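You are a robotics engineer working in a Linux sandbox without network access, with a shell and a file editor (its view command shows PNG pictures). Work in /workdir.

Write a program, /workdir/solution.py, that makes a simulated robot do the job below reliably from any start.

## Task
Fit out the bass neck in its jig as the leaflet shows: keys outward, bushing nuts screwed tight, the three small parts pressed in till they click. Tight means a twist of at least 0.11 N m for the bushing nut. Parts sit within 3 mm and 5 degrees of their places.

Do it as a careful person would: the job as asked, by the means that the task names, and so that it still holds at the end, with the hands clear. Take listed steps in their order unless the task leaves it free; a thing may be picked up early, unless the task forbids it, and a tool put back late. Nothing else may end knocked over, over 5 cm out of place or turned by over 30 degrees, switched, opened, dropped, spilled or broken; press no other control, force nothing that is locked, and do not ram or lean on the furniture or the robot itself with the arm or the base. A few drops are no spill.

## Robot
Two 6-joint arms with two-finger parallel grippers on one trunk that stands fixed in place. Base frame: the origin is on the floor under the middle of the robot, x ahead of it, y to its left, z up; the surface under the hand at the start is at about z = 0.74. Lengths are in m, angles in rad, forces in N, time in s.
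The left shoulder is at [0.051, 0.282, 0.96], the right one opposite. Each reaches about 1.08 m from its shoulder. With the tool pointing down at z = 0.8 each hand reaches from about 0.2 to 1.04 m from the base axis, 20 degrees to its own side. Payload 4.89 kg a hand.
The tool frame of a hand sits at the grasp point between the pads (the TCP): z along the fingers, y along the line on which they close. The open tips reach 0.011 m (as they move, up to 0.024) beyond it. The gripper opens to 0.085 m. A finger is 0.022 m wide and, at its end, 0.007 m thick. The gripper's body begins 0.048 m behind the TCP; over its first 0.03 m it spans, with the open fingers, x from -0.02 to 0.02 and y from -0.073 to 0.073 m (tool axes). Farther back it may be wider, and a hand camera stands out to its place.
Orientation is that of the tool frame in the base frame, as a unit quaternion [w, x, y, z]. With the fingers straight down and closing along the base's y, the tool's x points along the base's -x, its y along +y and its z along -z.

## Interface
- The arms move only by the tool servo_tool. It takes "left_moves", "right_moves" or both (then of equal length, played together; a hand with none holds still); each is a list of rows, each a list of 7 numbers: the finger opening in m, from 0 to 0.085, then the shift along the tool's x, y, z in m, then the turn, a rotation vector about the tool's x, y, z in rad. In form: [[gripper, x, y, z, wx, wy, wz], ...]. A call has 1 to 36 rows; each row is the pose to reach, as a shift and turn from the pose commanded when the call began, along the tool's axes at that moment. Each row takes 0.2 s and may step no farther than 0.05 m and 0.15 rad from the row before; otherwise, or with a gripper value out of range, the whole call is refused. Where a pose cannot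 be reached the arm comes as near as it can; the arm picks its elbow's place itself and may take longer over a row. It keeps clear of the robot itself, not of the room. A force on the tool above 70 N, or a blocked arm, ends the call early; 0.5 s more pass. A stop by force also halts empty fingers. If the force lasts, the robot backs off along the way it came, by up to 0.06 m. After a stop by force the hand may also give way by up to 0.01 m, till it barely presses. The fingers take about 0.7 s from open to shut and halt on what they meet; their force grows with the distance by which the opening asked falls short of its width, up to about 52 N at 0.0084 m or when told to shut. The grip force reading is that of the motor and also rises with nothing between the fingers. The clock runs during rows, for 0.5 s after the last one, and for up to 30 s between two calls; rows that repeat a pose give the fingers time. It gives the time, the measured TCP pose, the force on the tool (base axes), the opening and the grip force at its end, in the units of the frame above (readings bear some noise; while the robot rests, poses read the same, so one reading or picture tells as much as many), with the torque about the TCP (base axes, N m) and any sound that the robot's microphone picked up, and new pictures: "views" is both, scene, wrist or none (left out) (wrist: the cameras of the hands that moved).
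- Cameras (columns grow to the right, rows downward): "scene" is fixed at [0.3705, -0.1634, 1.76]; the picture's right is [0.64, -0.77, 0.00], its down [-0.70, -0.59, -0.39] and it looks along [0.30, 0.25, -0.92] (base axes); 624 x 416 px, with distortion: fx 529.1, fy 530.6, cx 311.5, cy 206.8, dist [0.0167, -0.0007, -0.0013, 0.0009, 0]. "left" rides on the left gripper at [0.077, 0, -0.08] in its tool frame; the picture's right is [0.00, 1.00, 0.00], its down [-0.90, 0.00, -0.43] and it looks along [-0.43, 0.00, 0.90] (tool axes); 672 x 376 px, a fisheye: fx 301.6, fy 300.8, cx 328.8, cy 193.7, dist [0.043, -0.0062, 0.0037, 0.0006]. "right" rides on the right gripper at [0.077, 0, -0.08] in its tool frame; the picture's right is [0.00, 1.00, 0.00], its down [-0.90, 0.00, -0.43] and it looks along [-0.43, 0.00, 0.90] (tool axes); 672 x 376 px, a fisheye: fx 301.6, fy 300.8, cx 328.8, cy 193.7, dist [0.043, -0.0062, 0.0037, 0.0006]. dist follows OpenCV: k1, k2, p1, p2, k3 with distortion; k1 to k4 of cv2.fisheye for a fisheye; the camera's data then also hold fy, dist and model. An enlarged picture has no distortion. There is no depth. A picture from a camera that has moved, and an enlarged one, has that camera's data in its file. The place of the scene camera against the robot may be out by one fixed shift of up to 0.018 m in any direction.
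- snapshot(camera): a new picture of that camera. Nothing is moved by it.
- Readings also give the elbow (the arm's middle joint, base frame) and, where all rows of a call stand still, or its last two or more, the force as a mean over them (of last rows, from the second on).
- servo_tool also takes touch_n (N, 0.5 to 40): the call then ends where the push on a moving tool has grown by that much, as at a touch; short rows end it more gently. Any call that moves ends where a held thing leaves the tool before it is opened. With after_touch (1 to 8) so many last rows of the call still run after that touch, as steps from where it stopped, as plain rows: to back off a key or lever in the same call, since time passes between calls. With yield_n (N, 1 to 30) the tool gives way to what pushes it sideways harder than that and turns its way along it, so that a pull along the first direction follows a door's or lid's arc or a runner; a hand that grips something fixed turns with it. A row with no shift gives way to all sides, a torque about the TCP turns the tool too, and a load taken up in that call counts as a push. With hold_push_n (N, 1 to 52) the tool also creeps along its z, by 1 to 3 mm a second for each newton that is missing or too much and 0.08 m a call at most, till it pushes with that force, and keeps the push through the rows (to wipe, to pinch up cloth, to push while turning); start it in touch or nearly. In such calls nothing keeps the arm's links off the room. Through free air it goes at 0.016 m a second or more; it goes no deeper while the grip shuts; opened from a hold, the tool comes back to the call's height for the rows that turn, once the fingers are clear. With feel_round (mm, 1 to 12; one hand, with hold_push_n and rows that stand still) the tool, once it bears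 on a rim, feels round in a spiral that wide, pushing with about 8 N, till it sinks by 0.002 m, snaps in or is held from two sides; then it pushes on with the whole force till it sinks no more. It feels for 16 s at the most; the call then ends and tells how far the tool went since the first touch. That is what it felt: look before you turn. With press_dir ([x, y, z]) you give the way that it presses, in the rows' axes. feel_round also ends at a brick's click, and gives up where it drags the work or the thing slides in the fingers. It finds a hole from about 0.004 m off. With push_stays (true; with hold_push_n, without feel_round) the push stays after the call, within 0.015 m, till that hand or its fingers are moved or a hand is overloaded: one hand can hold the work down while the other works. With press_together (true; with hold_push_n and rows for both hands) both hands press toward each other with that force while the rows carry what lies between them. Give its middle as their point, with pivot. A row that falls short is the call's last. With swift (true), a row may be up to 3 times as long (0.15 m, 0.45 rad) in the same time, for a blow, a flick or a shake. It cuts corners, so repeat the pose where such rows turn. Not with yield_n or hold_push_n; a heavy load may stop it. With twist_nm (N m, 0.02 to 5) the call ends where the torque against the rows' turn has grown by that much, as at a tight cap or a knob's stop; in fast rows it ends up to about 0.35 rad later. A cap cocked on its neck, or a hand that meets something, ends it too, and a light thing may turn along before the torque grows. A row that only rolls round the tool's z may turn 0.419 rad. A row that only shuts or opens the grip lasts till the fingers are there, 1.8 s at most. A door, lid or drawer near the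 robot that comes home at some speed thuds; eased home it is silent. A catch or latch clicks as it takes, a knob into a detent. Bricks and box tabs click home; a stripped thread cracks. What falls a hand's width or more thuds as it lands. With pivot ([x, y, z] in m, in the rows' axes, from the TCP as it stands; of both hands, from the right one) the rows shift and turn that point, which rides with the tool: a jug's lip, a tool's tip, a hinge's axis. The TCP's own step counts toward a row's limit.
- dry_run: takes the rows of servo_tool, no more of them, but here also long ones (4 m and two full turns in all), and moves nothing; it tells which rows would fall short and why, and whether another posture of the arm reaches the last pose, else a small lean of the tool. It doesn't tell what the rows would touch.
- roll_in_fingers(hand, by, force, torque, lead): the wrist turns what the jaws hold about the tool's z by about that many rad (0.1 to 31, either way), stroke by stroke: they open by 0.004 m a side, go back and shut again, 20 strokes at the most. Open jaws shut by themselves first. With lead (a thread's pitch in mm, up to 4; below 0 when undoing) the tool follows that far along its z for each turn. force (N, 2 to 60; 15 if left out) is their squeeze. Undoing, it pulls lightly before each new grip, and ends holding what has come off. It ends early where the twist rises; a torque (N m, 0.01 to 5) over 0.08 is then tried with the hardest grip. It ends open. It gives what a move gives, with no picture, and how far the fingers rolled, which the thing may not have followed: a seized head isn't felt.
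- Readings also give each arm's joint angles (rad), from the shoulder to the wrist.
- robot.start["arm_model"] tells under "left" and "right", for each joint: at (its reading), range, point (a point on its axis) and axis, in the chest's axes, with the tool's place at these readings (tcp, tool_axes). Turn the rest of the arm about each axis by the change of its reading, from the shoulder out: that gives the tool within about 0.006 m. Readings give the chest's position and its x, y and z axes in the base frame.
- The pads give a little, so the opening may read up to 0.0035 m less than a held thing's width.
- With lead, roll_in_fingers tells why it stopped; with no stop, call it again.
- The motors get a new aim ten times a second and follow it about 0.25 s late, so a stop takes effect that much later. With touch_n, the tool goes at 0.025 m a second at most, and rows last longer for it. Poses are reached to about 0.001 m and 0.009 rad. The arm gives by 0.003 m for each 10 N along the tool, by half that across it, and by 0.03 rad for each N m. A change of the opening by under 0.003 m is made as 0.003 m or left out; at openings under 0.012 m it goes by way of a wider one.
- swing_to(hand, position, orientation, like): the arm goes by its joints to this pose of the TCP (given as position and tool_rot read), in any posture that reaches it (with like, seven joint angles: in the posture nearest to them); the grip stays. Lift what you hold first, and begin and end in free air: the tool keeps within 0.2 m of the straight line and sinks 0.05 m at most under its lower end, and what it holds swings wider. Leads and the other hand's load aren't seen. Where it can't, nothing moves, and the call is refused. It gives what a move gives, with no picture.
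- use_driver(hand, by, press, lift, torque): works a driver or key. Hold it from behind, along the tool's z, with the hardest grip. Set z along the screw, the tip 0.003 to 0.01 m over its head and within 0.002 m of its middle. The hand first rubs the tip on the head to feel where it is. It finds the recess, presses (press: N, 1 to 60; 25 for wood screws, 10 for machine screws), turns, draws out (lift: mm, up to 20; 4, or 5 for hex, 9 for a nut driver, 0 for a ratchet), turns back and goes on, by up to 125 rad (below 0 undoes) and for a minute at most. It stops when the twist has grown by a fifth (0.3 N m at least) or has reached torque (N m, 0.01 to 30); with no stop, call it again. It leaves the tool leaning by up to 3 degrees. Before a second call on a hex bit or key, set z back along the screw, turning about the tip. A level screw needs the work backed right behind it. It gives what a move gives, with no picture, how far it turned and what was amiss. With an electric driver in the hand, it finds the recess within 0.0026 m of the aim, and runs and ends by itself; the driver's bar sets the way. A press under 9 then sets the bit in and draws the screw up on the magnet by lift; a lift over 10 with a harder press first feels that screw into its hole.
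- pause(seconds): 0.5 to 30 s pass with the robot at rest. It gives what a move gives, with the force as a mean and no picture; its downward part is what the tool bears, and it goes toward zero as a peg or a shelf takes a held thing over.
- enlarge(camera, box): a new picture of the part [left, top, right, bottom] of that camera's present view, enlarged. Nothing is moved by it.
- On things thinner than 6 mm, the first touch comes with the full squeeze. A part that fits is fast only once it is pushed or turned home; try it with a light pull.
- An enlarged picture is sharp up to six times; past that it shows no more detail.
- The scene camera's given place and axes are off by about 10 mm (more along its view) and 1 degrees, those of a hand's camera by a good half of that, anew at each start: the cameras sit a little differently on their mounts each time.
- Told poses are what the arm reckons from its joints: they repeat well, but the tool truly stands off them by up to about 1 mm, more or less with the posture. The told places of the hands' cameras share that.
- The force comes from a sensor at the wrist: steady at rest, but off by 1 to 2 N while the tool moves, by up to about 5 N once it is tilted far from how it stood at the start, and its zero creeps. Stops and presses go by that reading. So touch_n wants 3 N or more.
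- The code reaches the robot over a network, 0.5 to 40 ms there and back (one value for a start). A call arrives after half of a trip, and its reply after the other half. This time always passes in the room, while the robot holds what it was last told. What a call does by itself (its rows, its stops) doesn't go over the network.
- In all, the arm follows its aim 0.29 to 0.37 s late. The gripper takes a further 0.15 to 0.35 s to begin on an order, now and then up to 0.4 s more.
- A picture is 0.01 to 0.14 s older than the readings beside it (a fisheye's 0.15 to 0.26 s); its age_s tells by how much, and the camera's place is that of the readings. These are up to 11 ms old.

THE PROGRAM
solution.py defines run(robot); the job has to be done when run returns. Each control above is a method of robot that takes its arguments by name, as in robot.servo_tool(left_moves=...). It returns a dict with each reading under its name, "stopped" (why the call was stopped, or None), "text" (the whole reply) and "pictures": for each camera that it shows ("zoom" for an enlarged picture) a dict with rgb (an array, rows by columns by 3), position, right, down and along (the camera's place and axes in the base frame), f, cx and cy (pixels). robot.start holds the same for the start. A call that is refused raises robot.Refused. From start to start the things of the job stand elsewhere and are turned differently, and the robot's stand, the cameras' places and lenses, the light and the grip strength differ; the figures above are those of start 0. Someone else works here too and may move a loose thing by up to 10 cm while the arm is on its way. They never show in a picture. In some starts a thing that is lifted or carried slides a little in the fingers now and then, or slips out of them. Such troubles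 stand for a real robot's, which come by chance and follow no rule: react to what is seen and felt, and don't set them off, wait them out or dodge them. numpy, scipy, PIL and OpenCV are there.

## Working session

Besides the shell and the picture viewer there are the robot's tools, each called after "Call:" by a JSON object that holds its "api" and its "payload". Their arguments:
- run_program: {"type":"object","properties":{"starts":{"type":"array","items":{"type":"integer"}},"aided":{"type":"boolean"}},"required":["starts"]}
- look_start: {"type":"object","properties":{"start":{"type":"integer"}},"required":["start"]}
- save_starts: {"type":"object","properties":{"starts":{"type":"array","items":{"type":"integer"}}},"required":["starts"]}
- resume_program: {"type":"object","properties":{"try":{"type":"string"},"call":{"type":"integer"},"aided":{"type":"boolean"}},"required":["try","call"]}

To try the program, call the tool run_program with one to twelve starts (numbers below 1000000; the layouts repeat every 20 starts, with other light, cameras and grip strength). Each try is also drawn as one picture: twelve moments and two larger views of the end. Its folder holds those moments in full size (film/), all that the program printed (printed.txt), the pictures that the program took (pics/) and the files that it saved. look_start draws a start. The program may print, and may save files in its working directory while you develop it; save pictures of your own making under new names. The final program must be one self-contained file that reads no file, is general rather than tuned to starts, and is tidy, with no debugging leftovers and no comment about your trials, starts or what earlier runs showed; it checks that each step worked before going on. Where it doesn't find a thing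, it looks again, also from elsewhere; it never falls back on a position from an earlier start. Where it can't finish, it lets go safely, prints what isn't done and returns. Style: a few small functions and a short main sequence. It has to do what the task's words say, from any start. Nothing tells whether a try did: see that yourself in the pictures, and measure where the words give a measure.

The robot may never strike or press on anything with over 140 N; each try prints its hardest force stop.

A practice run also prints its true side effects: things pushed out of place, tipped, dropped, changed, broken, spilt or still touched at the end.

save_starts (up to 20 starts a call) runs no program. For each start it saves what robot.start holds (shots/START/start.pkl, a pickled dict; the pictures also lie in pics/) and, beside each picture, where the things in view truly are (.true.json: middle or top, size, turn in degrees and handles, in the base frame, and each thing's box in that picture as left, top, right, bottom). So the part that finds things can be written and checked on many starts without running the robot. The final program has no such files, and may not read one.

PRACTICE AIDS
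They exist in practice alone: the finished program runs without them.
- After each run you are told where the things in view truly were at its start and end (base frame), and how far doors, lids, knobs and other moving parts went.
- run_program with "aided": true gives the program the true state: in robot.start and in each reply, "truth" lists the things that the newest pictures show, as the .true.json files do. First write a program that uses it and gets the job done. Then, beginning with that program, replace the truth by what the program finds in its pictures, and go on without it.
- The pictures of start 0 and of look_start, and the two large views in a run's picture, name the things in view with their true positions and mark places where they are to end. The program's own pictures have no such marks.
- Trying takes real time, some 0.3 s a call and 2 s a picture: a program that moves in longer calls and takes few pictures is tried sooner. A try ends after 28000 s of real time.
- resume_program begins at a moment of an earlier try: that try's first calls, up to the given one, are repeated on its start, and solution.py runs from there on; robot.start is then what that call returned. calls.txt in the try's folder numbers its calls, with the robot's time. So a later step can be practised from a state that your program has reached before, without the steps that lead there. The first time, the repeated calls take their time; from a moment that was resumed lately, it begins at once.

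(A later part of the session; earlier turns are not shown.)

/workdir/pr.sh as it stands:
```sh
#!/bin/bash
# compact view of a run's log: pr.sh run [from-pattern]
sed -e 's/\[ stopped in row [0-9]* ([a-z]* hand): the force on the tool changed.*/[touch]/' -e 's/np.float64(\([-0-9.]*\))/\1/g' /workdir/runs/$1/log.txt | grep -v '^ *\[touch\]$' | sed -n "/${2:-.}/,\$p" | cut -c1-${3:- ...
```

Call:
{"api": "resume_program", "payload": {"try": "028_start70", "call": 267, "aided": true}}

```text
start 70: the program ran to its end; ended at 2460 s after 865 calls; force stops 0; side effects: none; picture: runs/029_start70/film.png
truly, at the start (base frame, m): bass neck middle [0.748, -0.2, 0.752], turned -93.0 degrees; machine head middle [0.51, -0.046, 0.766], turned 151.0 degrees; machine head middle [0.504, -0.214, 0.766], turned -148.0 degrees; machine head middle [0.386, -0.262, 0.766], turned -110.0 degrees; machine head middle [0.489, -0.463, 0.766], turned -44.0 degrees; bushing nut middle [0.447, 0.132, 0.748], turned 103.0 degrees; bushing nut middle [0.782, 0.102, 0.748], turned 158.0 degrees; bushing nut middle [0.611, 0.155, 0.76], turned -20.0 degrees; bushing nut middle [0.736, 0.242, 0.748], turned 6.0 degrees; string nut middle [0.449, 0.044, 0.743], turned -5.0 degrees; truss rod cover middle [0.334, 0.203, 0.744], turned 166.0 degrees; string retainer middle [0.349, 0.121, 0.749], turned 126.0 degrees; parts board middle [0.588, 0.204, 0.749], turned -89.0 degrees; bass neck leaflet middle [0.926, -0.204, 0.879], turned -95.0 degrees; orange t-shirt middle [0.678, -0.726, 0.776], its own corners (two of the hem, then the upper outer ends) [[0.599, -0.73, 0.745], [0.671, -0.722, 0.745], [0.727, -0.824, 0.745], [0.623, -0.649, 0.745]], the middle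 of its top edge [0.762, -0.749, 0.749], 21% lying open; white tub middle [0.675, -0.735, 0.775], turned -90.0 degrees
truly, at the end (base frame, m): bass neck middle [0.748, -0.2, 0.752], turned -93.0 degrees; machine head middle [0.66, 0.077, 0.785], turned -91.0 degrees; machine head middle [0.396, -0.16, 0.767], turned -108.0 degrees; machine head middle [0.386, -0.262, 0.766], turned -110.0 degrees; machine head middle [0.489, -0.463, 0.766], turned -44.0 degrees; bushing nut middle [0.447, 0.132, 0.748], turned 103.0 degrees; bushing nut middle [0.782, 0.102, 0.748], turned 158.0 degrees; bushing nut middle [0.611, 0.155, 0.76], turned -20.0 degrees; bushing nut middle [0.736, 0.242, 0.748], turned 6.0 degrees; string nut middle [0.449, 0.044, 0.743], turned -5.0 degrees; truss rod cover middle [0.334, 0.203, 0.744], turned 166.0 degrees; string retainer middle [0.349, 0.121, 0.749], turned 126.0 degrees; clothes brush middle [0.365, -0.775, 0.818], turned -82.0 degrees; sticker roll middle [0.455, -0.79, 0.814], turned -90.0 degrees; folded orange t-shirt middle [0.407, -0.777, 0.792], turned -90.0 degrees; folded orange t-shirt middle [0.42, -0.778, 0.771], turned -89.0 degrees
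Trouble: the machine head has slipped out
Trouble: the machine head has slipped out
Trouble: the machine head has slipped out
Trouble: the machine head has slipped out
Trouble: the machine head has slipped out
Trouble: the machine head has slipped out
Trouble: the machine head does not come to stand
Trouble: the machine head does not come to stand
Trouble: the machine head has slipped out
Trouble: the machine head is not where it was
RESULT left: [1, 2, 3, 4, 5, 6, 7, 8, 9, 10, 11] real 2008 s
```

Call:
{"api": "resume_program", "payload": {"try": "028_start69", "call": 257, "aided": true}}

```text
start 69: the program ran to its end; ended at 1122 s after 248 calls; force stops 0; side effects: none; picture: runs/030_start69/film.png
truly, at the start (base frame, m): bass neck middle [0.73, -0.213, 0.752], turned -90.0 degrees; machine head middle [0.371, 0.225, 0.766], turned -35.0 degrees; machine head middle [0.442, 0.121, 0.766], turned -165.0 degrees; machine head middle [0.499, -0.177, 0.766], turned -14.0 degrees; machine head middle [0.395, -0.096, 0.766], turned 69.0 degrees; bushing nut middle [0.673, 0.298, 0.76], turned -138.0 degrees; bushing nut middle [0.501, 0.21, 0.748], turned 10.0 degrees; bushing nut middle [0.743, 0.332, 0.748], turned 149.0 degrees; bushing nut middle [0.54, 0.003, 0.748], turned 91.0 degrees; string nut middle [0.795, 0.231, 0.743], turned -4.0 degrees; truss rod cover middle [0.761, 0.117, 0.744], turned -28.0 degrees; string retainer middle [0.808, -0.073, 0.749], turned -24.0 degrees; parts board middle [0.586, 0.299, 0.749], turned -92.0 degrees; orange t-shirt middle [0.678, -0.626, 0.776], its own corners (two of the hem, then the upper outer ends) [[0.599, -0.631, 0.745], [0.671, -0.622, 0.745], [0.727, -0.724, 0.745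], [0.623, -0.549, 0.745]], the middle of its top edge [0.762, -0.649, 0.749], 21% lying open; bass neck leaflet middle [0.941, -0.067, 0.879], turned -91.0 degrees; white tub middle [0.675, -0.635, 0.775], turned -90.0 degrees
truly, at the end (base frame, m): bass neck middle [0.73, -0.213, 0.752], turned -90.0 degrees; machine head middle [0.564, 0.179, 0.785], turned 88.0 degrees; machine head middle [0.66, 0.178, 0.785], turned -90.0 degrees; machine head middle [0.564, 0.125, 0.785], turned 92.0 degrees; machine head middle [0.66, 0.126, 0.785], turned -89.0 degrees; bushing nut middle [0.673, 0.298, 0.76], turned -138.0 degrees; bushing nut middle [0.503, 0.21, 0.748], turned 11.0 degrees; bushing nut middle [0.743, 0.332, 0.748], turned 149.0 degrees; bushing nut middle [0.54, 0.003, 0.748], turned 91.0 degrees; string nut middle [0.795, 0.231, 0.743], turned -4.0 degrees; truss rod cover middle [0.761, 0.117, 0.744], turned -28.0 degrees; string retainer middle [0.808, -0.073, 0.749], turned -24.0 degrees; clothes brush middle [0.365, -0.675, 0.818], turned -82.0 degrees; sticker roll middle [0.455, -0.69, 0.814], turned -90.0 degrees; folded orange t-shirt middle [0.407, -0.677, 0.792], turned -90.0 degrees; folded orange t-shirt middle [0.42, -0.678, 0.771], turned -89.0 degrees
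Trouble: the machine head has slipped out
RESULT left: [4, 5, 6, 7, 8, 9, 10, 11] real 809 s
```

```bash
cd /workdir; ./pr.sh 029_start70 . 170 | grep -v '^ *spot 0.[56]' | grep -v '^ *$' | head -130
```

```text
-- resumed 028_start70/state02 0.05454178900205381
-- step 1 machine head
    survey 4 [0]
    examine 0.76 ('machine head', '[ 532.7 -124.5  752.6] yaw -175.2 tilt 84.4') [4, 5]
    examine 0.90 ('machine head', '[ 532.5 -124.7  752.7] yaw -176.3 tilt 84.7') [6, 7]
    merit -0.07 of 84
    pick right machine head 8 e 0.63 [0.2 0.3 0. ] yaw 95
      down False [ 0.5 -0.  -0.3]
      grip 54.0 of 54.2 45.5 [-0.5  0.4  3.1] [ 0.6 -0.   0.1]
    merit 4.29 of 88
    set down [477.3 -63.6 753.1] yaw 118.3 tilt 84.7 [ 0.1  0.2 -0.5] yaw 30 pitch 0
    examine 0.92 ('machine head', '[479.  -67.4 754.7] yaw 118.1 tilt 100.7') [10, 11]
    merit 3.12 of 79
    pick right machine head 12 e 0.58 [-0.2  0.   0. ] yaw 120
      down True [ 0.4 -0.2 -0.3]
      grip 9.2 of 9.5 29.7 [-0.6  1.7  6.5] [ 0.8 -0.8  2.5]
      [ stopped in row 4 (right hand): the held thing left the tool; the commanded pose is now the measured one | heard  ]
Trouble: the machine head has slipped out
== state 0 at call 329, real 607 s, cpu 73 s, sim 814.1
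-- step 1 machine head
    survey 4 [13]
    examine 0.95 ('machine head', '[476.4 -63.9 755.8] yaw 118.3 tilt 102.7') [17, 18]
    examine 0.95 ('machine head', '[476.  -64.  755.9] yaw 119.6 tilt 102.0') [19, 20]
    merit 1.31 of 82
    pick right machine head 21 e 0.61 [ 0.3 -0.8 -0. ] yaw 121
      down True [-0.5 -0.1 -0.6]
      grip 9.2 of 9.5 29.3 [-1.1  1.8  7.5] [ 0.2 -0.5  2.2]
      [ stopped in row 4 (right hand): the held thing left the tool; the commanded pose is now the measured one | heard  ]
Trouble: the machine head has slipped out
== state 1 at call 370, real 744 s, cpu 134 s, sim 923.0
-- step 1 machine head
    survey 4 [22]
    spot 0.76 0.36 machine head [474.4 -61.5 756.6] yaw 121.6 tilt 103.2
    examine 0.96 ('machine head', '[474.6 -61.3 755.7] yaw 119.2 tilt 102.8') [26, 27]
    examine 0.95 ('machine head', '[474.2 -61.2 755.6] yaw 120.4 tilt 101.9') [28, 29]
    merit -0.05 of 82
    pick left machine head 30 e 0.63 [ 0.2 -0.2 -0. ] yaw -58
      down False [ 0.1  0.1 -0.3]
      grip 25.9 of 25.7 45.4 [0.4 0.  0.3] [ 0.1  0.1 -0.3]
    merit 4.30 of 91
    set down [459.5 -65.  755.6] yaw 148.5 tilt 101.9 [-1.9 -0.3  0. ] yaw -30 pitch 0
    examine 1.04 ('machine head', '[457.6 -65.  755.8] yaw 147.8 tilt 102.6') [32, 33]
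    merit 3.05 of 78
    pick right machine head 34 e 0.61 [ 0.  -0.3 -0. ] yaw 150
      down True [ 0.1  0.2 -0.3]
      grip 9.2 of 9.5 29.0 [0.1 2.8 3.1] [0.4 0.4 0.5]
      [ stopped in row 4 (right hand): the held thing left the tool; the commanded pose is now the measured one | heard  ]
Trouble: the machine head has slipped out
== state 2 at call 438, real 917 s, cpu 186 s, sim 1094.1
-- step 1 machine head
    survey 4 [35]
    spot 0.90 0.31 machine head [455.4 -64.  754.8] yaw 149.0 tilt 101.7
    examine 1.05 ('machine head', '[455.6 -63.8 756.1] yaw 148.3 tilt 102.6') [39, 40]
    examine 1.04 ('machine head', '[455.5 -63.8 755.9] yaw 148.7 tilt 102.4') [41, 42]
    merit 1.12 of 78
    pick right machine head 43 e 0.60 [ 0. -0.  0.] yaw 151
      down True [ 0.3 -0.3 -0.3]
      grip 9.2 of 9.5 24.5 [-1.2  1.   9.2] [ 0.5 -0.8  2.8]
      [ stopped in row 4 (right hand): the held thing left the tool; the commanded pose is now the measured one | heard  ]
Trouble: the machine head has slipped out
== state 3 at call 479, real 997 s, cpu 193 s, sim 1193.1
-- step 1 machine head
    survey 4 [44]
    spot 0.85 0.32 machine head [451.2 -62.8 755. ] yaw 151.2 tilt 102.1
    examine 1.03 ('machine head', '[451.8 -62.5 755.3] yaw 149.9 tilt 102.4') [48, 49]
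    examine 1.06 ('machine head', '[451.8 -62.5 755.8] yaw 149.7 tilt 102.4') [50, 51]
    merit -0.03 of 78
    pick right machine head 52 e 0.64 [ 0.5 -0.2 -0. ] yaw -28
      down False [0.6 0.2 0.3]
      grip 25.5 of 25.8 45.5 [0.  2.3 0.1] [0.6 0.2 0.3]
    merit 4.34 of 89
    set down [436.6 -91.1 755.8] yaw -152.0 tilt 102.4 [-0.1  0.2  0.3] yaw 30 pitch 0
    examine 1.01 ('machine head', '[436.4 -90.5 756.2] yaw -151.8 tilt 102.3') [54, 55]
    merit 3.36 of 78
    pick left machine head 56 e 0.59 [ 0.9  0.4 -0. ] yaw -150
      down True [-0.1 -0.6 -0.6]
      grip 9.2 of 9.5 30.0 [ 0.2 -0.5  1.7] [ 0.5 -0.6  0.6]
      [ stopped in row 4 (left hand): the held thing left the tool; the commanded pose is now the measured one | heard  ]
Trouble: the machine head has slipped out
== state 4 at call 547, real 1112 s, cpu 203 s, sim 1338.9
-- step 1 machine head
    survey 4 [57]
    spot 0.95 0.32 machine head [433.6 -92.8 755. ] yaw -152.2 tilt 101.0
    examine 1.03 ('machine head', '[434.  -92.7 755.4] yaw -151.6 tilt 102.6') [61, 62]
    examine 1.01 ('machine head', '[434.  -92.8 755.1] yaw -151.4 tilt 102.3') [63, 64]
    merit 1.03 of 78
    pick left machine head 65 e 0.67 [-0.1 -0.1  0. ] yaw -150
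      down True [ 0.3 -0.4 -0.1]
      grip 9.2 of 9.5 30.6 [0.  0.  4.7] [ 0.7 -0.   2.3]
      [ stopped in row 3 (left hand): the held thing left the tool; the commanded pose is now the measured one | heard  ]
Trouble: the machine head has slipped out
== state 5 at call 591, real 1187 s, cpu 209 s, sim 1445.6
-- step 1 machine head
    survey 4 [66]
    spot 0.96 0.31 machine head [431.6 -94.6 755.1] yaw -151.2 tilt 101.7
    examine 0.99 ('machine head', '[431.5 -94.4 755.4] yaw -149.0 tilt 102.8') [70, 71]
    examine 1.01 ('machine head', '[431.8 -94.5 756.1] yaw -150.9 tilt 102.5') [72, 73]
    merit -0.01 of 78
    pick right machine head 74 e 0.64 [ 0.3  0.  -0. ] yaw 31
      down False [-0.2 -0.   0.5]
      grip 25.9 of 25.8 45.6 [-1.2  1.6  0.6] [-0.3 -0.   0.5]
    merit 4.34 of 89
    set down [436.6 -91.1 755.8] yaw -151.9 tilt 102.5 [-1.5  0.5  0.1] yaw 30 pitch 0
    examine 1.04 ('machine head', '[434.6 -90.1 755.9] yaw -152.0 tilt 102.5') [76, 77]
    merit -0.01 of 78
    pick right machine head 78 e 0.63 [ 0.3  0.1 -0. ] yaw 30
      down False [0.3 0.3 0.1]
      grip 25.5 of 25.8 46.0 [-0.8  1.2  0.7] [0.3 0.3 0.2]
    merit 4.34 of 89
    set down [436.6 -91.  755.8] yaw -151.9 tilt 102.5 [0.2 0.3 0.4] yaw 30 pitch 0
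    examine 1.03 ('machine head', '[436.5 -90.5 755.8] yaw -151.9 tilt 102.5') [80, 81]
    merit -0.01 of 78
    pick right machine head 82 e 0.63 [-0.1  0.2 -0. ] yaw 30
      down False [-0.2 -0.2 -0.2]
      grip 25.9 of 25.8 45.6 [-0.5  1.8  0.5] [-0.3 -0.2 -0.1]
    merit 4.34 of 89
    set down [436.6 -91.1 755.8] yaw -151.9 tilt 102.5 [-0.5  0.  -0.1] yaw 30 pitch 0
    examine 1.04 ('machine head', '[435.8 -91.  756.1] yaw -151.7 tilt 102.4') [84, 85]
    merit -0.01 of 78
    pick right machine head 86 e 0.62 [-0.2  0.6 -0. ] yaw 30
      down False [ 0.4  0.4 -0.1]
      grip 25.5 of 25.8 45.2 [0.  1.3 1.4] [ 0.4  0.4 -0.1]
    merit 4.34 of 89
    set down [436.6 -91.1 755.7] yaw -151.9 tilt 102.4 [ 0.3 -0.5  0.4] yaw 30 pitch 0
    examine 1.02 ('machine head', '[436.4 -91.  756.4] yaw -152.1 tilt 102.3') [88, 89]
    merit -0.01 of 78
    pick right machine head 90 e 0.60 [ 0.2 -0.  -0. ] yaw 30
      down False [ 0.  -0.3 -0.2]
      grip 25.9 of 25.8 45.9 [0.1 1.9 1. ] [ 0.  -0.3 -0.3]
    merit 4.34 of 89
```

```bash
cd /workdir && ./pr.sh 030_start69 . 170 | grep -v '^ *$' | head -50
```

```text
-- resumed 028_start69/state02 0.001464444150263557
-- step 1 machine head
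    survey 4 [0]
    spot 0.60 0.22 machine head [479.  200.9 755.8] yaw 16.6 tilt 104.1
    examine 0.82 ('machine head', '[466.3 196.8 752. ] yaw 19.6 tilt 74.9') [4, 5]
    examine 0.87 ('machine head', '[466.1 197.  751.6] yaw 19.1 tilt 75.0') [6, 7]
    merit -0.17 of 44
    pick left machine head 8 e 0.68 [ 0.2 -0.   0. ] yaw 19
      down False [-0.2  0.3  0.2]
      grip 12.7 of 13.6 37.8 [-0.2  0.4  1.5] [-0.2  0.3  0.2]
    merit 4.27 of 88
    set down [386.9 146.  752.2] yaw -29.8 tilt 75.0 [-0.4  0.1 -1. ] yaw -30 pitch 0
    examine 0.74 ('machine head', '[387.3 145.1 755.3] yaw -26.3 tilt 100.3') [10, 11]
    merit 3.05 of 78
    pick right machine head 12 e 0.49 [ 0.3 -0.1  0. ] yaw 152
      down True [ 0.1  0.1 -0.1]
      grip 9.2 of 9.5 27.4 [ 0.  -0.1  0.9] [ 0.   0.1 -0.1]
    merit 4.28 of 53
    set down [403.4 119.2 742.7] yaw -118.3 tilt 13.3 [-0.4 -1.1 -1.5] yaw 60 pitch -62
    examine 1.08 ('machine head', '[402.5 117.3 740.2] yaw -116.5 tilt 0.2') [14, 15]
    merit -0.13 of 20
    pick left machine head 16 e 0.69 [ 0.4 -0.   0. ] yaw 63
      down False [-0.7 -0.1 -0.1]
      grip 9.2 of 9.5 37.5 [0.4 0.4 1.3] [-0.6 -0.1 -0.1]
    sight 17 [0.61 0.61 0.61 0.53] [-0.3 -0.2 -0. ] [ 6.8  1.5 11.3]    base [0.1 0.3 0. ] 0.82
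    rim [ 0.4 -0.3  0.2] [0.1 0.  1. ]
    sight 18 [0.48 0.46 0.43 0.43] [-0.8  0.2 -0. ] [ -2.  -10.1  26.3]    base [0.5 0.1 0. ] 0.80
    in [-0.3 -0.3  5. ] [-1.9  0.9  8.7]
    sight 19 [0.49 0.52 0.52 0.54] [ 1.8 -0.4 -0. ] [20.3 84.8 36.2]    base [ 0.2  0.3 -0. ] 0.83
    in [0.1 0.4 1.1] [-0.9  3.3  5.7]
    inspect 20 [-0.2 -0.1 -0.4] yaw -0.7 tilt 0.3 0.67
== state 0 at call 368, real 621 s, cpu 60 s, sim None
-- step 2 machine head
    examine 1.11 ('machine head', '[ 415.6 -103.   739.7] yaw 70.1 tilt 0.1') [21, 22]
    merit -0.19 of 22
    pick left machine head 23 e 0.66 [-1.  -0.1  0. ] yaw -140
      down False [-0.4  0.1  0.5]
      grip 9.2 of 9.5 38.1 [0.4 0.8 1.1] [-0.4  0.1  0.4]
    sight 24 [0.47 0.47 0.45 0.47] [-0.3  0.7 -0. ] [-19.3   1.6  -7.5]    base [-0.2  0.  -0. ] 0.76
    rim [-0.4 -0.7  0.1] [-0.3  0.5  2. ]
    sight 25 [0.5  0.45 0.43 0.48] [ 0.6 -0.1  0. ] [  7.2   3.6 -18.2]    base [0.1 0.1 0. ] 0.78
    in [-0.1  1.1  0.1] [-2.8  3.5  7.8]
    inspect 26 [-0.2  0.3 -0.3] yaw 0.8 tilt 0.5 0.60
== state 1 at call 426, real 694 s, cpu 61 s, sim None
-- step 3 machine head
    examine 1.18 ('machine head', '[ 492.8 -198.4  740.4] yaw -14.5 tilt 0.1') [27, 28]
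    merit -0.10 of 20
    pick right machine head 29 e 0.67 [ 0.4  0.1 -0. ] yaw -14
      down False [ 0.3 -0.6  0.1]
      grip 9.2 of 9.5 37.8 [ 0.9 -0.5  0.3] [ 0.2 -0.7  0.1]
```

```bash
cd /workdir && for f in runs/02[3-9]_*/log.txt runs/03*/log.txt; do awk -v f=$(echo $f | cut -d/ -f2) '/examine/{ex=$0; sub(/.*tilt/,"tilt",ex); sub(/\x27.*/,"",ex)} /merit [1-3]\.[0-9]* of/{m=$2} /pick /{p=$2" "$3" "$4; pm=m; m=""} /  down /{d=$0} /  grip /{g=$0; if(pm!=""){getline n; sub(/^ */,"",d); sub(/^ */,"",g); print f, p, ex, "|", d, "|", g, (n ~ /left the tool|Trouble/ ? "FAIL":"")}; pm=""}' $f; done | cut -c1-190
```

```text
023_start16 left string nut tilt 88.2 | down True [-0.4  0.8 -1. ] | grip 43.2 of 42.8 22.5 [ 0.2 -0.1  0.2] [-0.1  0.8  0.9] 
023_start18 right bass neck tilt 179.0 | down False [ 0.3 -0.4  0.2] | grip 47.6 of 47.4 42.4 [-0.4  0.6  0.2] [-0.  -0.3  0.2] 
023_start18 right truss rod tilt 0.8 | down False [-0.3 -0.4  0.1] | grip 22.0 of 22.0 42.8 [1.3 2.3 0. ] [-0.3 -0.4  0.2] 
023_start2 left string nut tilt 92.3 | down False [-0.4 -0.  -1.6] | grip 42.8 of 42.8 22.2 [-1.1  0.   7.4] [ 0.2 -0.1 -0.4] 
023_start3 right bass neck tilt 2.6 | down False [0.1 0.2 0.4] | grip 47.7 of 47.4 25.3 [-1.5  0.3  0.5] [0.  0.2 0.3] FAIL
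023_start4 right bass neck tilt 0.7 | down False [-0.1  0.3  0.2] | grip 47.5 of 47.4 41.5 [-1.3 -0.8  0.5] [-0.   0.3  0.4] 
023_start4 left string nut tilt 89.2 | down True [ 0.2 -0.2 -1. ] | grip 42.8 of 42.8 20.2 [-0.9  0.4  0.5] [ 0.  -0.7  1.3] 
024_start11 left bushing nut tilt 0.6 | down False [0.3 0.1 0.3] | grip 16.1 of 16.0 27.9 [-0.7 -1.   0.8] [0.3 0.1 0.2] 
024_start11 left string nut tilt 89.0 | down True [-0.3 -0.1 -1.7] | grip 42.8 of 42.8 17.8 [-1.3 -0.8  0.9] [-0.1 -0.   0.7] 
024_start11 right string retainer tilt 179.8 | down True [ 0.4 -0.  -0.7] | grip 15.6 of 15.9 17.6 [ 0.6 -0.3  2.2] [0.4 0.2 0.2] 
024_start11 right string retainer tilt 93.0 | down True [ 0.2  0.1 -0.2] | grip 15.6 of 15.9 18.7 [1.2 1.  0.6] [0.3 0.1 1. ] 
024_start12 right bass neck tilt 0.9 | down False [-0.3  0.   0.5] | grip 47.6 of 47.4 50.4 [-1.5 -0.4  1.5] [-0.2  0.1  0.6] 
024_start12 left bushing nut tilt 178.8 | down True [ 0.1 -0.7  0.1] | grip 20.4 of 21.9 19.6 [ 0.8 -0.1  0.9] [ 0.1 -0.5  1.2] 
024_start12 left bushing nut tilt 109.5 | down True [-0.  -0.3 -0.7] | grip 20.4 of 21.9 19.7 [ 2.6  0.7 -1.5] [-0.2 -0.3  0.2] 
024_start12 left string nut tilt 89.3 | down True [-0.6 -0.3 -1.2] | grip 42.8 of 42.8 29.5 [ 0.5  0.3 -1.4] [-0.7 -0.1  1.1] 
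024_start12 right truss rod tilt 0.8 | down False [-0.2  0.5 -0.2] | grip 22.0 of 22.0 50.1 [-1.2  0.6  0.8] [-0.1  0.4 -0.1] 
024_start14 right bass neck tilt 2.2 | down False [ 0.2 -0.1 -0.1] | grip 47.5 of 47.4 33.6 [0.  0.3 0.4] [ 0.1 -0.  -0.1] FAIL
024_start19 right bass neck tilt 0.5 | down False [ 0.3 -0.3 -0.6] | grip 47.6 of 47.4 42.2 [ 0.6 -0.3 -0.4] [ 0.  -0.3 -0.5] 
024_start19 left bushing nut tilt 59.3 | down False [-0.5  0.1 -0. ] | grip 15.6 of 19.6 41.7 [-0.4 -0.9 -0.1] [-0.5  0.1  0.1] 
024_start19 left bushing nut tilt 99.2 | down True [-0.3  0.3 -1.5] | grip 20.4 of 21.9 19.8 [-1.5 -1.6 -1.8] [-0.5  0.2 -0.6] 
024_start19 left string nut tilt 90.4 | down True [ 0.  -0.6 -1.6] | grip 42.8 of 42.8 24.1 [-1.6  0.1 -0.5] [-0.1 -0.4  0.6] 
024_start19 left string nut tilt 0.1 | down False [-0.2  0.1 -0.9] | grip 6.0 of 6.0 40.3 [-1.2 -0.7  0.4] [-0.2  0.1 -0.8] 
024_start3 right bass neck tilt 0.3 | down False [ 0.1 -0.2  0.8] | grip 47.7 of 47.4 26.1 [-0.5  0.3  0.3] [ 0.1 -0.2  0.7] FAIL
024_start3 left bushing nut tilt 1.7 | down False [ 0.1 -0.3 -0.6] | grip 16.0 of 16.0 25.5 [-0.5  0.9  0.3] [ 0.1 -0.3 -0.7] 
024_start3 left bushing nut tilt 59.0 | down True [0.1 0.3 0.4] | grip 20.5 of 21.9 17.4 [0.  1.5 0.5] [-0.1  0.1  1.4] 
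024_start3 right string nut tilt 90.0 | down True [-0.3 -0.5 -2. ] | grip 42.9 of 42.8 20.1 [-0.7  1.3  0.9] [ 0.5 -0.4  0.1] 
024_start5 right machine head tilt 100.7 | down False [0.2 0.2 0.3] | grip 19.5 of 71.9 38.5 [0.  0.1 4.5] [0.5 0.2 1. ] 
024_start5 right machine head tilt 102.9 | down False [-0.4  0.5  0.2] | grip 12.5 of 72.2 38.8 [ 0.4 -0.2 -0.1] [-0.5  0.6  0.3] 
024_start5 right machine head tilt 102.9 | down False [-0.4 -0.3  0. ] | grip 19.5 of 71.9 38.6 [0.9 0.1 3.2] [ 0.  -0.3  1.7] 
024_start5 right machine head tilt 103.1 | down False [ 0.6 -0.2 -0.2] | grip 19.5 of 72.2 39.2 [ 0.7 -1.3  1.5] [ 0.6 -0.2  0.5] 
024_start5 right machine head tilt 103.0 | down False [ 0.  -0.1  0. ] | grip 19.1 of 72.3 38.8 [ 0.9 -1.9  4.1] [ 0.5 -0.8  1.5] 
024_start5 right machine head tilt 102.6 | down False [-0.4  0.1  0.3] | grip 19.1 of 72.0 39.6 [-0.4  0.5  3.9] [0.1 0.2 1.5] 
024_start5 right machine head tilt 103.2 | down False [-0.2 -0.2 -0.4] | grip 19.5 of 72.2 39.4 [-0.2 -0.4  2.5] [ 0.  -0.2  0.9] 
024_start5 right machine head tilt 103.3 | down False [-0.3 -0.   0.9] | grip 9.4 of 72.1 39.1 [-0.2 -1.8  1.7] [-0.3 -0.   1.4] 
024_start5 right machine head tilt 103.3 | down False [ 0.2 -0.3 -0.3] | grip 25.7 of 71.6 34.5 [ 0.1 -1.5  3.3] [-0.2 -0.   0.9] 
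024_start5 right machine head tilt 102.9 | down False [-0.2 -0.4  0.2] | grip 25.7 of 72.2 38.8 [-0.2 -1.2 -0.2] [-0.2 -0.3  0.3] 
024_start5 right machine head tilt 102.8 | down False [-0.5  0.1  0.2] | grip 19.5 of 72.2 39.2 [-0.2 -0.6  3. ] [-0.1 -0.1  1.4] 
027_start46 left string nut tilt 88.0 | down True [-0.2  0.1 -1.7] | grip 42.8 of 42.8 19.5 [ 0.4 -0.9  0.1] [-0.3 -0.   0.4] 
027_start46 left string nut tilt 87.9 | down False [ 0.3 -0.1 -1.8] | grip 42.8 of 42.8 19.7 [-1.6  1.1 10.3] [ 0.1  0.  -0.4] 
027_start47 left bushing nut tilt 178.2 | down True [ 0.1  0.1 -1.4] | grip 20.5 of 21.9 17.6 [-0.1  0.4  1.3] [-0.1  0.2 -0.3] 
027_start47 left bushing nut tilt 109.6 | down True [ 0.   0.1 -1.6] | grip 20.7 of 21.9 18.9 [-0.2  0.4  0.7] [ 0.2 -0.2 -0.5] 
027_start47 left string nut tilt 89.0 | down True [-0.5  0.  -2.1] | grip 42.8 of 42.8 17.6 [-1.3 -0.2 -0.2] [-0.5 -0.1  0.1] 
027_start48 right string nut tilt 88.8 | down True [-0.2  0.1 -1.8] | grip 42.8 of 42.8 21.0 [ 0.6  0.  -0.4] [-0.  -0.   0.4] 
027_start53 left string nut tilt 87.6 | down True [-0.4  0.3 -1.7] | grip 42.8 of 42.8 20.3 [-0.8 -0.1 -1.3] [-0.2  0.2  0.3] 
027_start53 left string nut tilt 88.7 | down False [-0.2  0.  -1.9] | grip 42.8 of 42.8 22.1 [-1.3 -0.9  4.5] [ 0.4  0.4 -0.4] 
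028_start55 left machine head tilt 102.7 | down True [-0.4  0.  -0.7] | grip 9.2 of 9.5 29.2 [-1.1 -0.3  0.2] [-0.5  0.  -0.7] 
028_start55 left bushing nut tilt 178.4 | down True [-0.2  0.2 -0.9] | grip 20.8 of 21.9 20.0 [-1.7 -1.3  0.1] [-0.3  0.2  0.4] 
028_start55 left bushing nut tilt 109.6 | down True [ 0.5  0.2 -1.6] | grip 22.0 of 21.9 20.9 [-1.8 -1.1  0.1] [ 0.3  0.2 -0.9] 
028_start55 right string nut tilt 88.5 | down False [-0.6  0.1 -2. ] | grip 42.8 of 42.8 21.7 [-0.9 -1.9  5.5] [-0.  -0.4 -0.4] 
028_start57 right bushing nut tilt 53.0 | down True [-0.5  0.2 -0.7] | grip 22.1 of 21.9 15.9 [ 1.  -0.9 -1.3] [-0.1 -0.3  0.1] 
028_start57 right string nut tilt 87.5 | down False [ 0.   0.1 -1.8] | grip 42.8 of 42.8 17.3 [-0.7 -1.5  7.4] [ 0.2 -0.1 -0.2] 
029_start70 right machine head tilt 100.7 | down True [ 0.4 -0.2 -0.3] | grip 9.2 of 9.5 29.7 [-0.6  1.7  6.5] [ 0.8 -0.8  2.5] FAIL
029_start70 right machine head tilt 102.0 | down True [-0.5 -0.1 -0.6] | grip 9.2 of 9.5 29.3 [-1.1  1.8  7.5] [ 0.2 -0.5  2.2] FAIL
029_start70 right machine head tilt 102.6 | down True [ 0.1  0.2 -0.3] | grip 9.2 of 9.5 29.0 [0.1 2.8 3.1] [0.4 0.4 0.5] FAIL
029_start70 right machine head tilt 102.4 | down True [ 0.3 -0.3 -0.3] | grip 9.2 of 9.5 24.5 [-1.2  1.   9.2] [ 0.5 -0.8  2.8] FAIL
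029_start70 left machine head tilt 102.3 | down True [-0.1 -0.6 -0.6] | grip 9.2 of 9.5 30.0 [ 0.2 -0.5  1.7] [ 0.5 -0.6  0.6] FAIL
029_start70 left machine head tilt 102.3 | down True [ 0.3 -0.4 -0.1] | grip 9.2 of 9.5 30.6 [0.  0.  4.7] [ 0.7 -0.   2.3] FAIL
029_start70 left machine head tilt 99.1 | down True [-0.2 -0.5 -0.1] | grip 9.2 of 9.5 35.5 [0.  0.  0.1] [-0.2 -0.5 -0.1] 
030_start69 right machine head tilt 100.3 | down True [ 0.1  0.1 -0.1] | grip 9.2 of 9.5 27.4 [ 0.  -0.1  0.9] [ 0.   0.1 -0.1] 
```

```bash
cd /workdir && ls && wc -l src/*.py && cat src/f_bench.py
```

```text
__pycache__
build.py
dev_a.py
dev_b.py
dev_c.py
dev_collect.py
dev_common.py
dev_d.py
dev_e.py
dev_f.py
dev_g.py
dev_h.py
dev_i.py
dev_j.py
dev_tail.py
devlib.py
devrun.py
dv.py
ed.py
eng.py
exd.py
ld0.py
mk.sh
montage.py
mot.py
pics
pr.sh
prog.py
runs
shots
solution.py
src
start0
stats.py
t1.py
t10.py
t11.py
t12.py
t13.py
t14.py
t15.py
t16.py
t17.py
t18.py
t19.py
t2.py
t20.py
t21.py
t22.py
t23.py
t24.py
t25.py
t26.py
t27.py
t28.py
t29.py
t3.py
t30.py
t31.py
t32.py
t33.py
t34.py
t35.py
t36.py
t37.py
t38.py
t39.py
t4.py
t40.py
t41.py
t42.py
t43.py
t44.py
t45.py
t5.py
t5b.py
t6.py
t7.py
t8.py
t9.py
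tmp
   93 src/a_geometry.py
  184 src/b_shapes.py
  193 src/c_vision.py
  201 src/d_hand.py
   88 src/e_jig.py
  228 src/f_bench.py
  218 src/g_survey.py
  235 src/h_handle.py
  306 src/i_fit.py
 1746 total
# ---------------------------------------------------------------- the things on the bench

ROUND = range(0, 360, 30)
ROOM, HEADROOM = 4.5 * MM, 20 * MM


@dataclass(eq=False)
class Kind:
    """A sort of thing, in millimetres and degrees.

    proof: the merit in close pictures at which it counts as seen
    lies: its ways to rest, each a tilt, the side that is down, and the range of yaws that look different
    hold: for fitting, its width between the pads and the height of the fingertips
    places, yaws: the places along its x axis that suit that hold, the best first, and the yaws of the tool
    turns: the yaws at which it may be seated
    pivot: for standing it up, the place along its z axis, its width there, how far the fingertips
        pass that place and how far the hand leans
    entry: a shift along its base that sets it on the rim, how far over its seat it then stands,
        and how far it sinks at least when it goes in
    """
    name: str
    shape: Shape
    count: int = 1
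    proof: float = 0.9
    lies: tuple = ()
    hold: tuple = ()
    places: tuple = (0,)
    yaws: tuple = (0, 180)
    turns: tuple = (0,)
    pivot: tuple = ()
    entry: tuple = ()

    @property
    def is_round(self):
        return len(self.yaws) > 2

    def grips(self):
        """The poses of the tool, in the thing's frame, in which it is held for fitting, with their merits."""
        width, tips = np.multiply(self.hold, MM)
        for place, yaw in product(self.places, self.yaws):
            yield -0.02 * abs(place - self.places[0]), tool_pose([place * MM, 0, tips + tip_reach(width)], np.radians(yaw))

    def rests(self, tilt, down, span):
        """The poses in which it rests in one way on the level z = 0, with its axis over the origin."""
        R = rot(np.radians(tilt) * Y) @ rot(-np.radians(down) * Z)
        T = pose([*-R[:2, 2] * min(self.shape.middle[2], 12 * MM), -(self.shape.points @ R[2]).min()], R)
        step = min(0.3, 4.5 * MM / norm(apply(T, self.shape.points)[:, :2], axis=1).max())
        return [pose(R=rot(yaw * Z)) @ T for yaw in np.arange(0, np.radians(span), step)]


JIG = Kind("jig", jig_shape())
BOARD = Kind("parts board", board_shape())
NECK = Kind("bass neck", neck_shape(), hold=(46.3, 5), places=(195, 175, 215, 235, 155, 255))
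HEAD = Kind("machine head", head_shape(), 4, 0.62, ((0, 0, 360), (102, 0, 360), (102, 180, 360), (100, -90, 360)),
            hold=(9.5, 26), yaws=ROUND, pivot=(35, 9.5, 2.5, 25), entry=(-3.5, 6, 3))
NUT = Kind("bushing nut", nut_shape(), 4, 0.72, ((0, 0, 60), (180, 0, 60), (109, 0, 360), (99, 30, 360), (55, 0, 360)),
           hold=(16, 7.5), yaws=range(30, 360, 60), turns=ROUND, pivot=(5, 21.9, 3, 25), entry=(-3.5, 29.3, 20))
STRING_NUT = Kind("string nut", string_nut_shape(), 1, 0.9,
                  ((90, 0, 360), (0, 0, 180), (180, 0, 180), (90, 25, 360), (90, -25, 360)),
                  hold=(6, 7), yaws=(90, 270), turns=(0, 180), pivot=(5.5, 42.8, 0, 10), entry=(3.5, 6.4, 5))
COVER = Kind("truss rod cover", cover_shape(), 1, 0.9, ((0, 0, 360), (180, 0, 360)),
             hold=(22, 4.5), places=(4,), pivot=(2.5, 6.2, 0, 40), entry=(-3.5, 5, 1.2))
RETAINER = Kind("string retainer", retainer_shape(), 1, 0.85, ((0, 0, 1), (180, 0, 1), (90, 0, 360), (64, 0, 360)),
                hold=(15.9, 10), yaws=ROUND, turns=ROUND, pivot=(15, 15.9, 1.5, 29), entry=(-3.5, 8, 2))
PARTS = HEAD, NUT, STRING_NUT, COVER, RETAINER


@dataclass(eq=False)
class Thing:
    """A thing at its pose. Once it is in its seat, it tells the step, the hand and the grip that put it there."""
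    kind: Kind
    T: np.ndarray
    step: object = None
    hand: Hand = None
    grip: np.ndarray = None
    done: bool = False

    @property
    def middle(self):
        return apply(self.T, self.kind.shape.middle)

    @property
    def core(self):
        return apply(self.T, self.kind.shape.middle * Z)

    @property
    def points(self):
        return apply(self.T, self.kind.shape.points)

    @property
    def cloud(self):
        return apply(self.T, self.kind.shape.cloud)

    @property
    def on_table(self):
        return self.T[2, 3] < TABLE + 4 * MM and tilt_of(self.T) < 0.04

    def distance(self, points):
        return self.kind.shape.distance(apply(inv(self.T), points))


class Bench:
    """Both hands, and what is known to lie before them."""

    def __init__(self, robot):
        self.hands, self.refused = [Hand(robot, "left"), Hand(robot, "right")], robot.Refused
        self.things, self.ground = [], np.array([[0.0, 0.2], [0.0, -0.2]])
        self.lost_at, self.failed_at, self.vain_searches = None, [], 0

    def add(self, thing):
        """Notes a thing. The ground between the things and from them to the robot is taken to be clear."""
        self.things.append(thing)
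        points = np.r_[self.ground, thing.points[:, :2], thing.points[:, :2] * [0, 1]]
        self.ground = points[ConvexHull(points).vertices]

    def drop(self, thing):
        self.things.remove(thing)
        self.lost_at = thing.middle

    def all(self, kind):
        return [thing for thing in self.things if thing.kind is kind]

    def one(self, kind):
        return self.all(kind)[0]

    def loose(self, kinds):
        return [thing for thing in self.things if thing.kind in kinds and not thing.step]

    def used_for(self, step):
        return next((thing for thing in self.things if thing.step is step), None)

    def solids(self, near, *but, within=0.12):
        """The shapes and poses of the things near a point."""
        return [(t.kind.shape, t.T) for t in self.things
                if t not in but and norm(t.middle - near) < t.kind.shape.radius + within]

    def levels(self, near):
        """The heights of the tops on which a part at this place may rest."""
        heights, tops = TABLE + np.arange(0, 0.06, 0.5 * MM), set()
        for place in near[:2] + np.r_[ring(0.012, corners=8), [[0, 0]]]:
            column = np.c_[np.tile(place, (len(heights), 1)), heights - 0.25 * MM]
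            inside = np.any([t.distance(column) < 0 for t in self.things if t.kind not in PARTS], axis=0)
            tops.add(heights[inside].max(initial=TABLE))
        return sorted(tops)

    def clearance(self, T, opening):
        """The least gap between a hand at T and the things, up to 2 cm."""
        hand = hand_shape(round(opening / MM), whole=True)
        points = apply(T, hand.cloud)
        gaps = [0.02, 4 * (points[:, 2].min() - TABLE)]
        for shape, place in self.solids(T[:3, 3], within=0.2):
            local = apply(inv(place), points)
            local = local[np.all((local > shape.points.min(0) - 0.02) & (local < shape.points.max(0) + 0.02), 1)]
            if len(local):
                gaps += [shape.distance(local, 4).min(), hand.distance(apply(inv(T) @ place, shape.points), 4).min()]
        return min(gaps)

    def beyond(self, points):
        """How far each point lies outside the known ground."""
        fence = ConvexHull(self.ground).equations
        return (points[:, :2] @ fence[:, :2].T + fence[:, 2]).max(1)

    def exposure(self, T, opening=OPEN):
        """How far a hand at T stands out over unknown ground. Tall things stand only behind the jig, leaning back."""
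        points = apply(T, hand_shape(round(opening / MM), whole=True).points)
        out, height = self.beyond(points), points[:, 2] - TABLE
        behind = points[:, 0] - self.one(JIG).points[:, 0].max()
        return (np.where(height > 0.1, np.minimum(out, behind), out) - 0.3 * height).max()

    def headroom(self, hand):
        """A function that tells how far the hand at a pose has to rise to pass over the things, even if its load sags."""
        def cells(points):
            return tuple(np.round(points[:, :2] / 0.01).astype(int).T)

        def lift_at(T):
            points = apply(T, carried)
            unknown = TABLE + 0.06 * (incomplete | (self.beyond(points) > 0.04))
            return (np.maximum(relief[cells(points)], unknown) + sag - points[:, 2]).max() + HEADROOM

        body = hand_shape(round(hand.width / MM), whole=True).cloud
        load = apply(hand.load.held, hand.load.thing.kind.shape.cloud)
        carried, sag = np.r_[body, load], np.r_[np.zeros(len(body)), 0.11 * norm(load, axis=1)]
        incomplete = sum(kind.count - len(self.all(kind)) for kind in (NECK, *PARTS)) > 1
        cloud = np.concatenate([thing.cloud for thing in self.things])
        relief = np.zeros((300, 300))
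        np.maximum.at(relief, cells(cloud), cloud[:, 2])
        relief = maximum_filter(relief, 5, mode="wrap")
        return lift_at

    def ease(self, hand, T, opening):
        """How well a pose suits a hand, as a number up to 0; minus infinity where it will not do."""
        room = self.clearance(T, opening) if hand.reaches(T) else 0
        if room < 0.8 * MM:
            return -np.inf
        twist, across = hand.coordinates(T)[6] - hand.heading(T), -hand.sign * T[1, 3]
        failures = sum(np.all(np.less(gap(T, U), (0.01, 0.2))) for U in self.failed_at)
        return (200 * min(room - ROOM, 0) - 2500 * max(0, self.exposure(T, opening) - 0.005) ** 2
                - 0.03 * twist ** 2 - 0.5 * max(0, across) - 2 * failures)

    def nearest_first(self, point):
        return self.hands[::1 if point[1] > -0.05 else -1]

    def park(self, hand):
        home = tool_pose([0.42, 0.6 * hand.sign, 1.05])
        if gap(hand.T, home)[0] > 0.02:
            hand.travel(home, rest=0)

    def go(self, hand, goal):
        """Takes a hand to a pose, with the other one out of its way. A load is carried low."""
        self.park(self.hands[hand is self.hands[0]])
        free = hand.skim(goal, self.headroom(hand)) if hand.load else hand.travel(goal)
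        if free and gap(hand.T, goal)[0] > 3 * MM:
            free = hand.move(goal, rest=2)
        if not free or gap(hand.T, goal)[0] > 4 * MM:
            log("short", pp(goal), mm(hand.T[:3, 3] - goal[:3, 3]), hand.read("joint angles"), hand.reply["text"][:200])  #D
            raise Trouble(f"the {hand.side} hand has not got to where it should")


def attempt(bench, do, *args):
    """Does something; tells whether it went without trouble."""
    try:
        do(bench, *args)
        return True
    except (Trouble, bench.refused) as trouble:
        print(f"Trouble: {trouble}")
        return False
```

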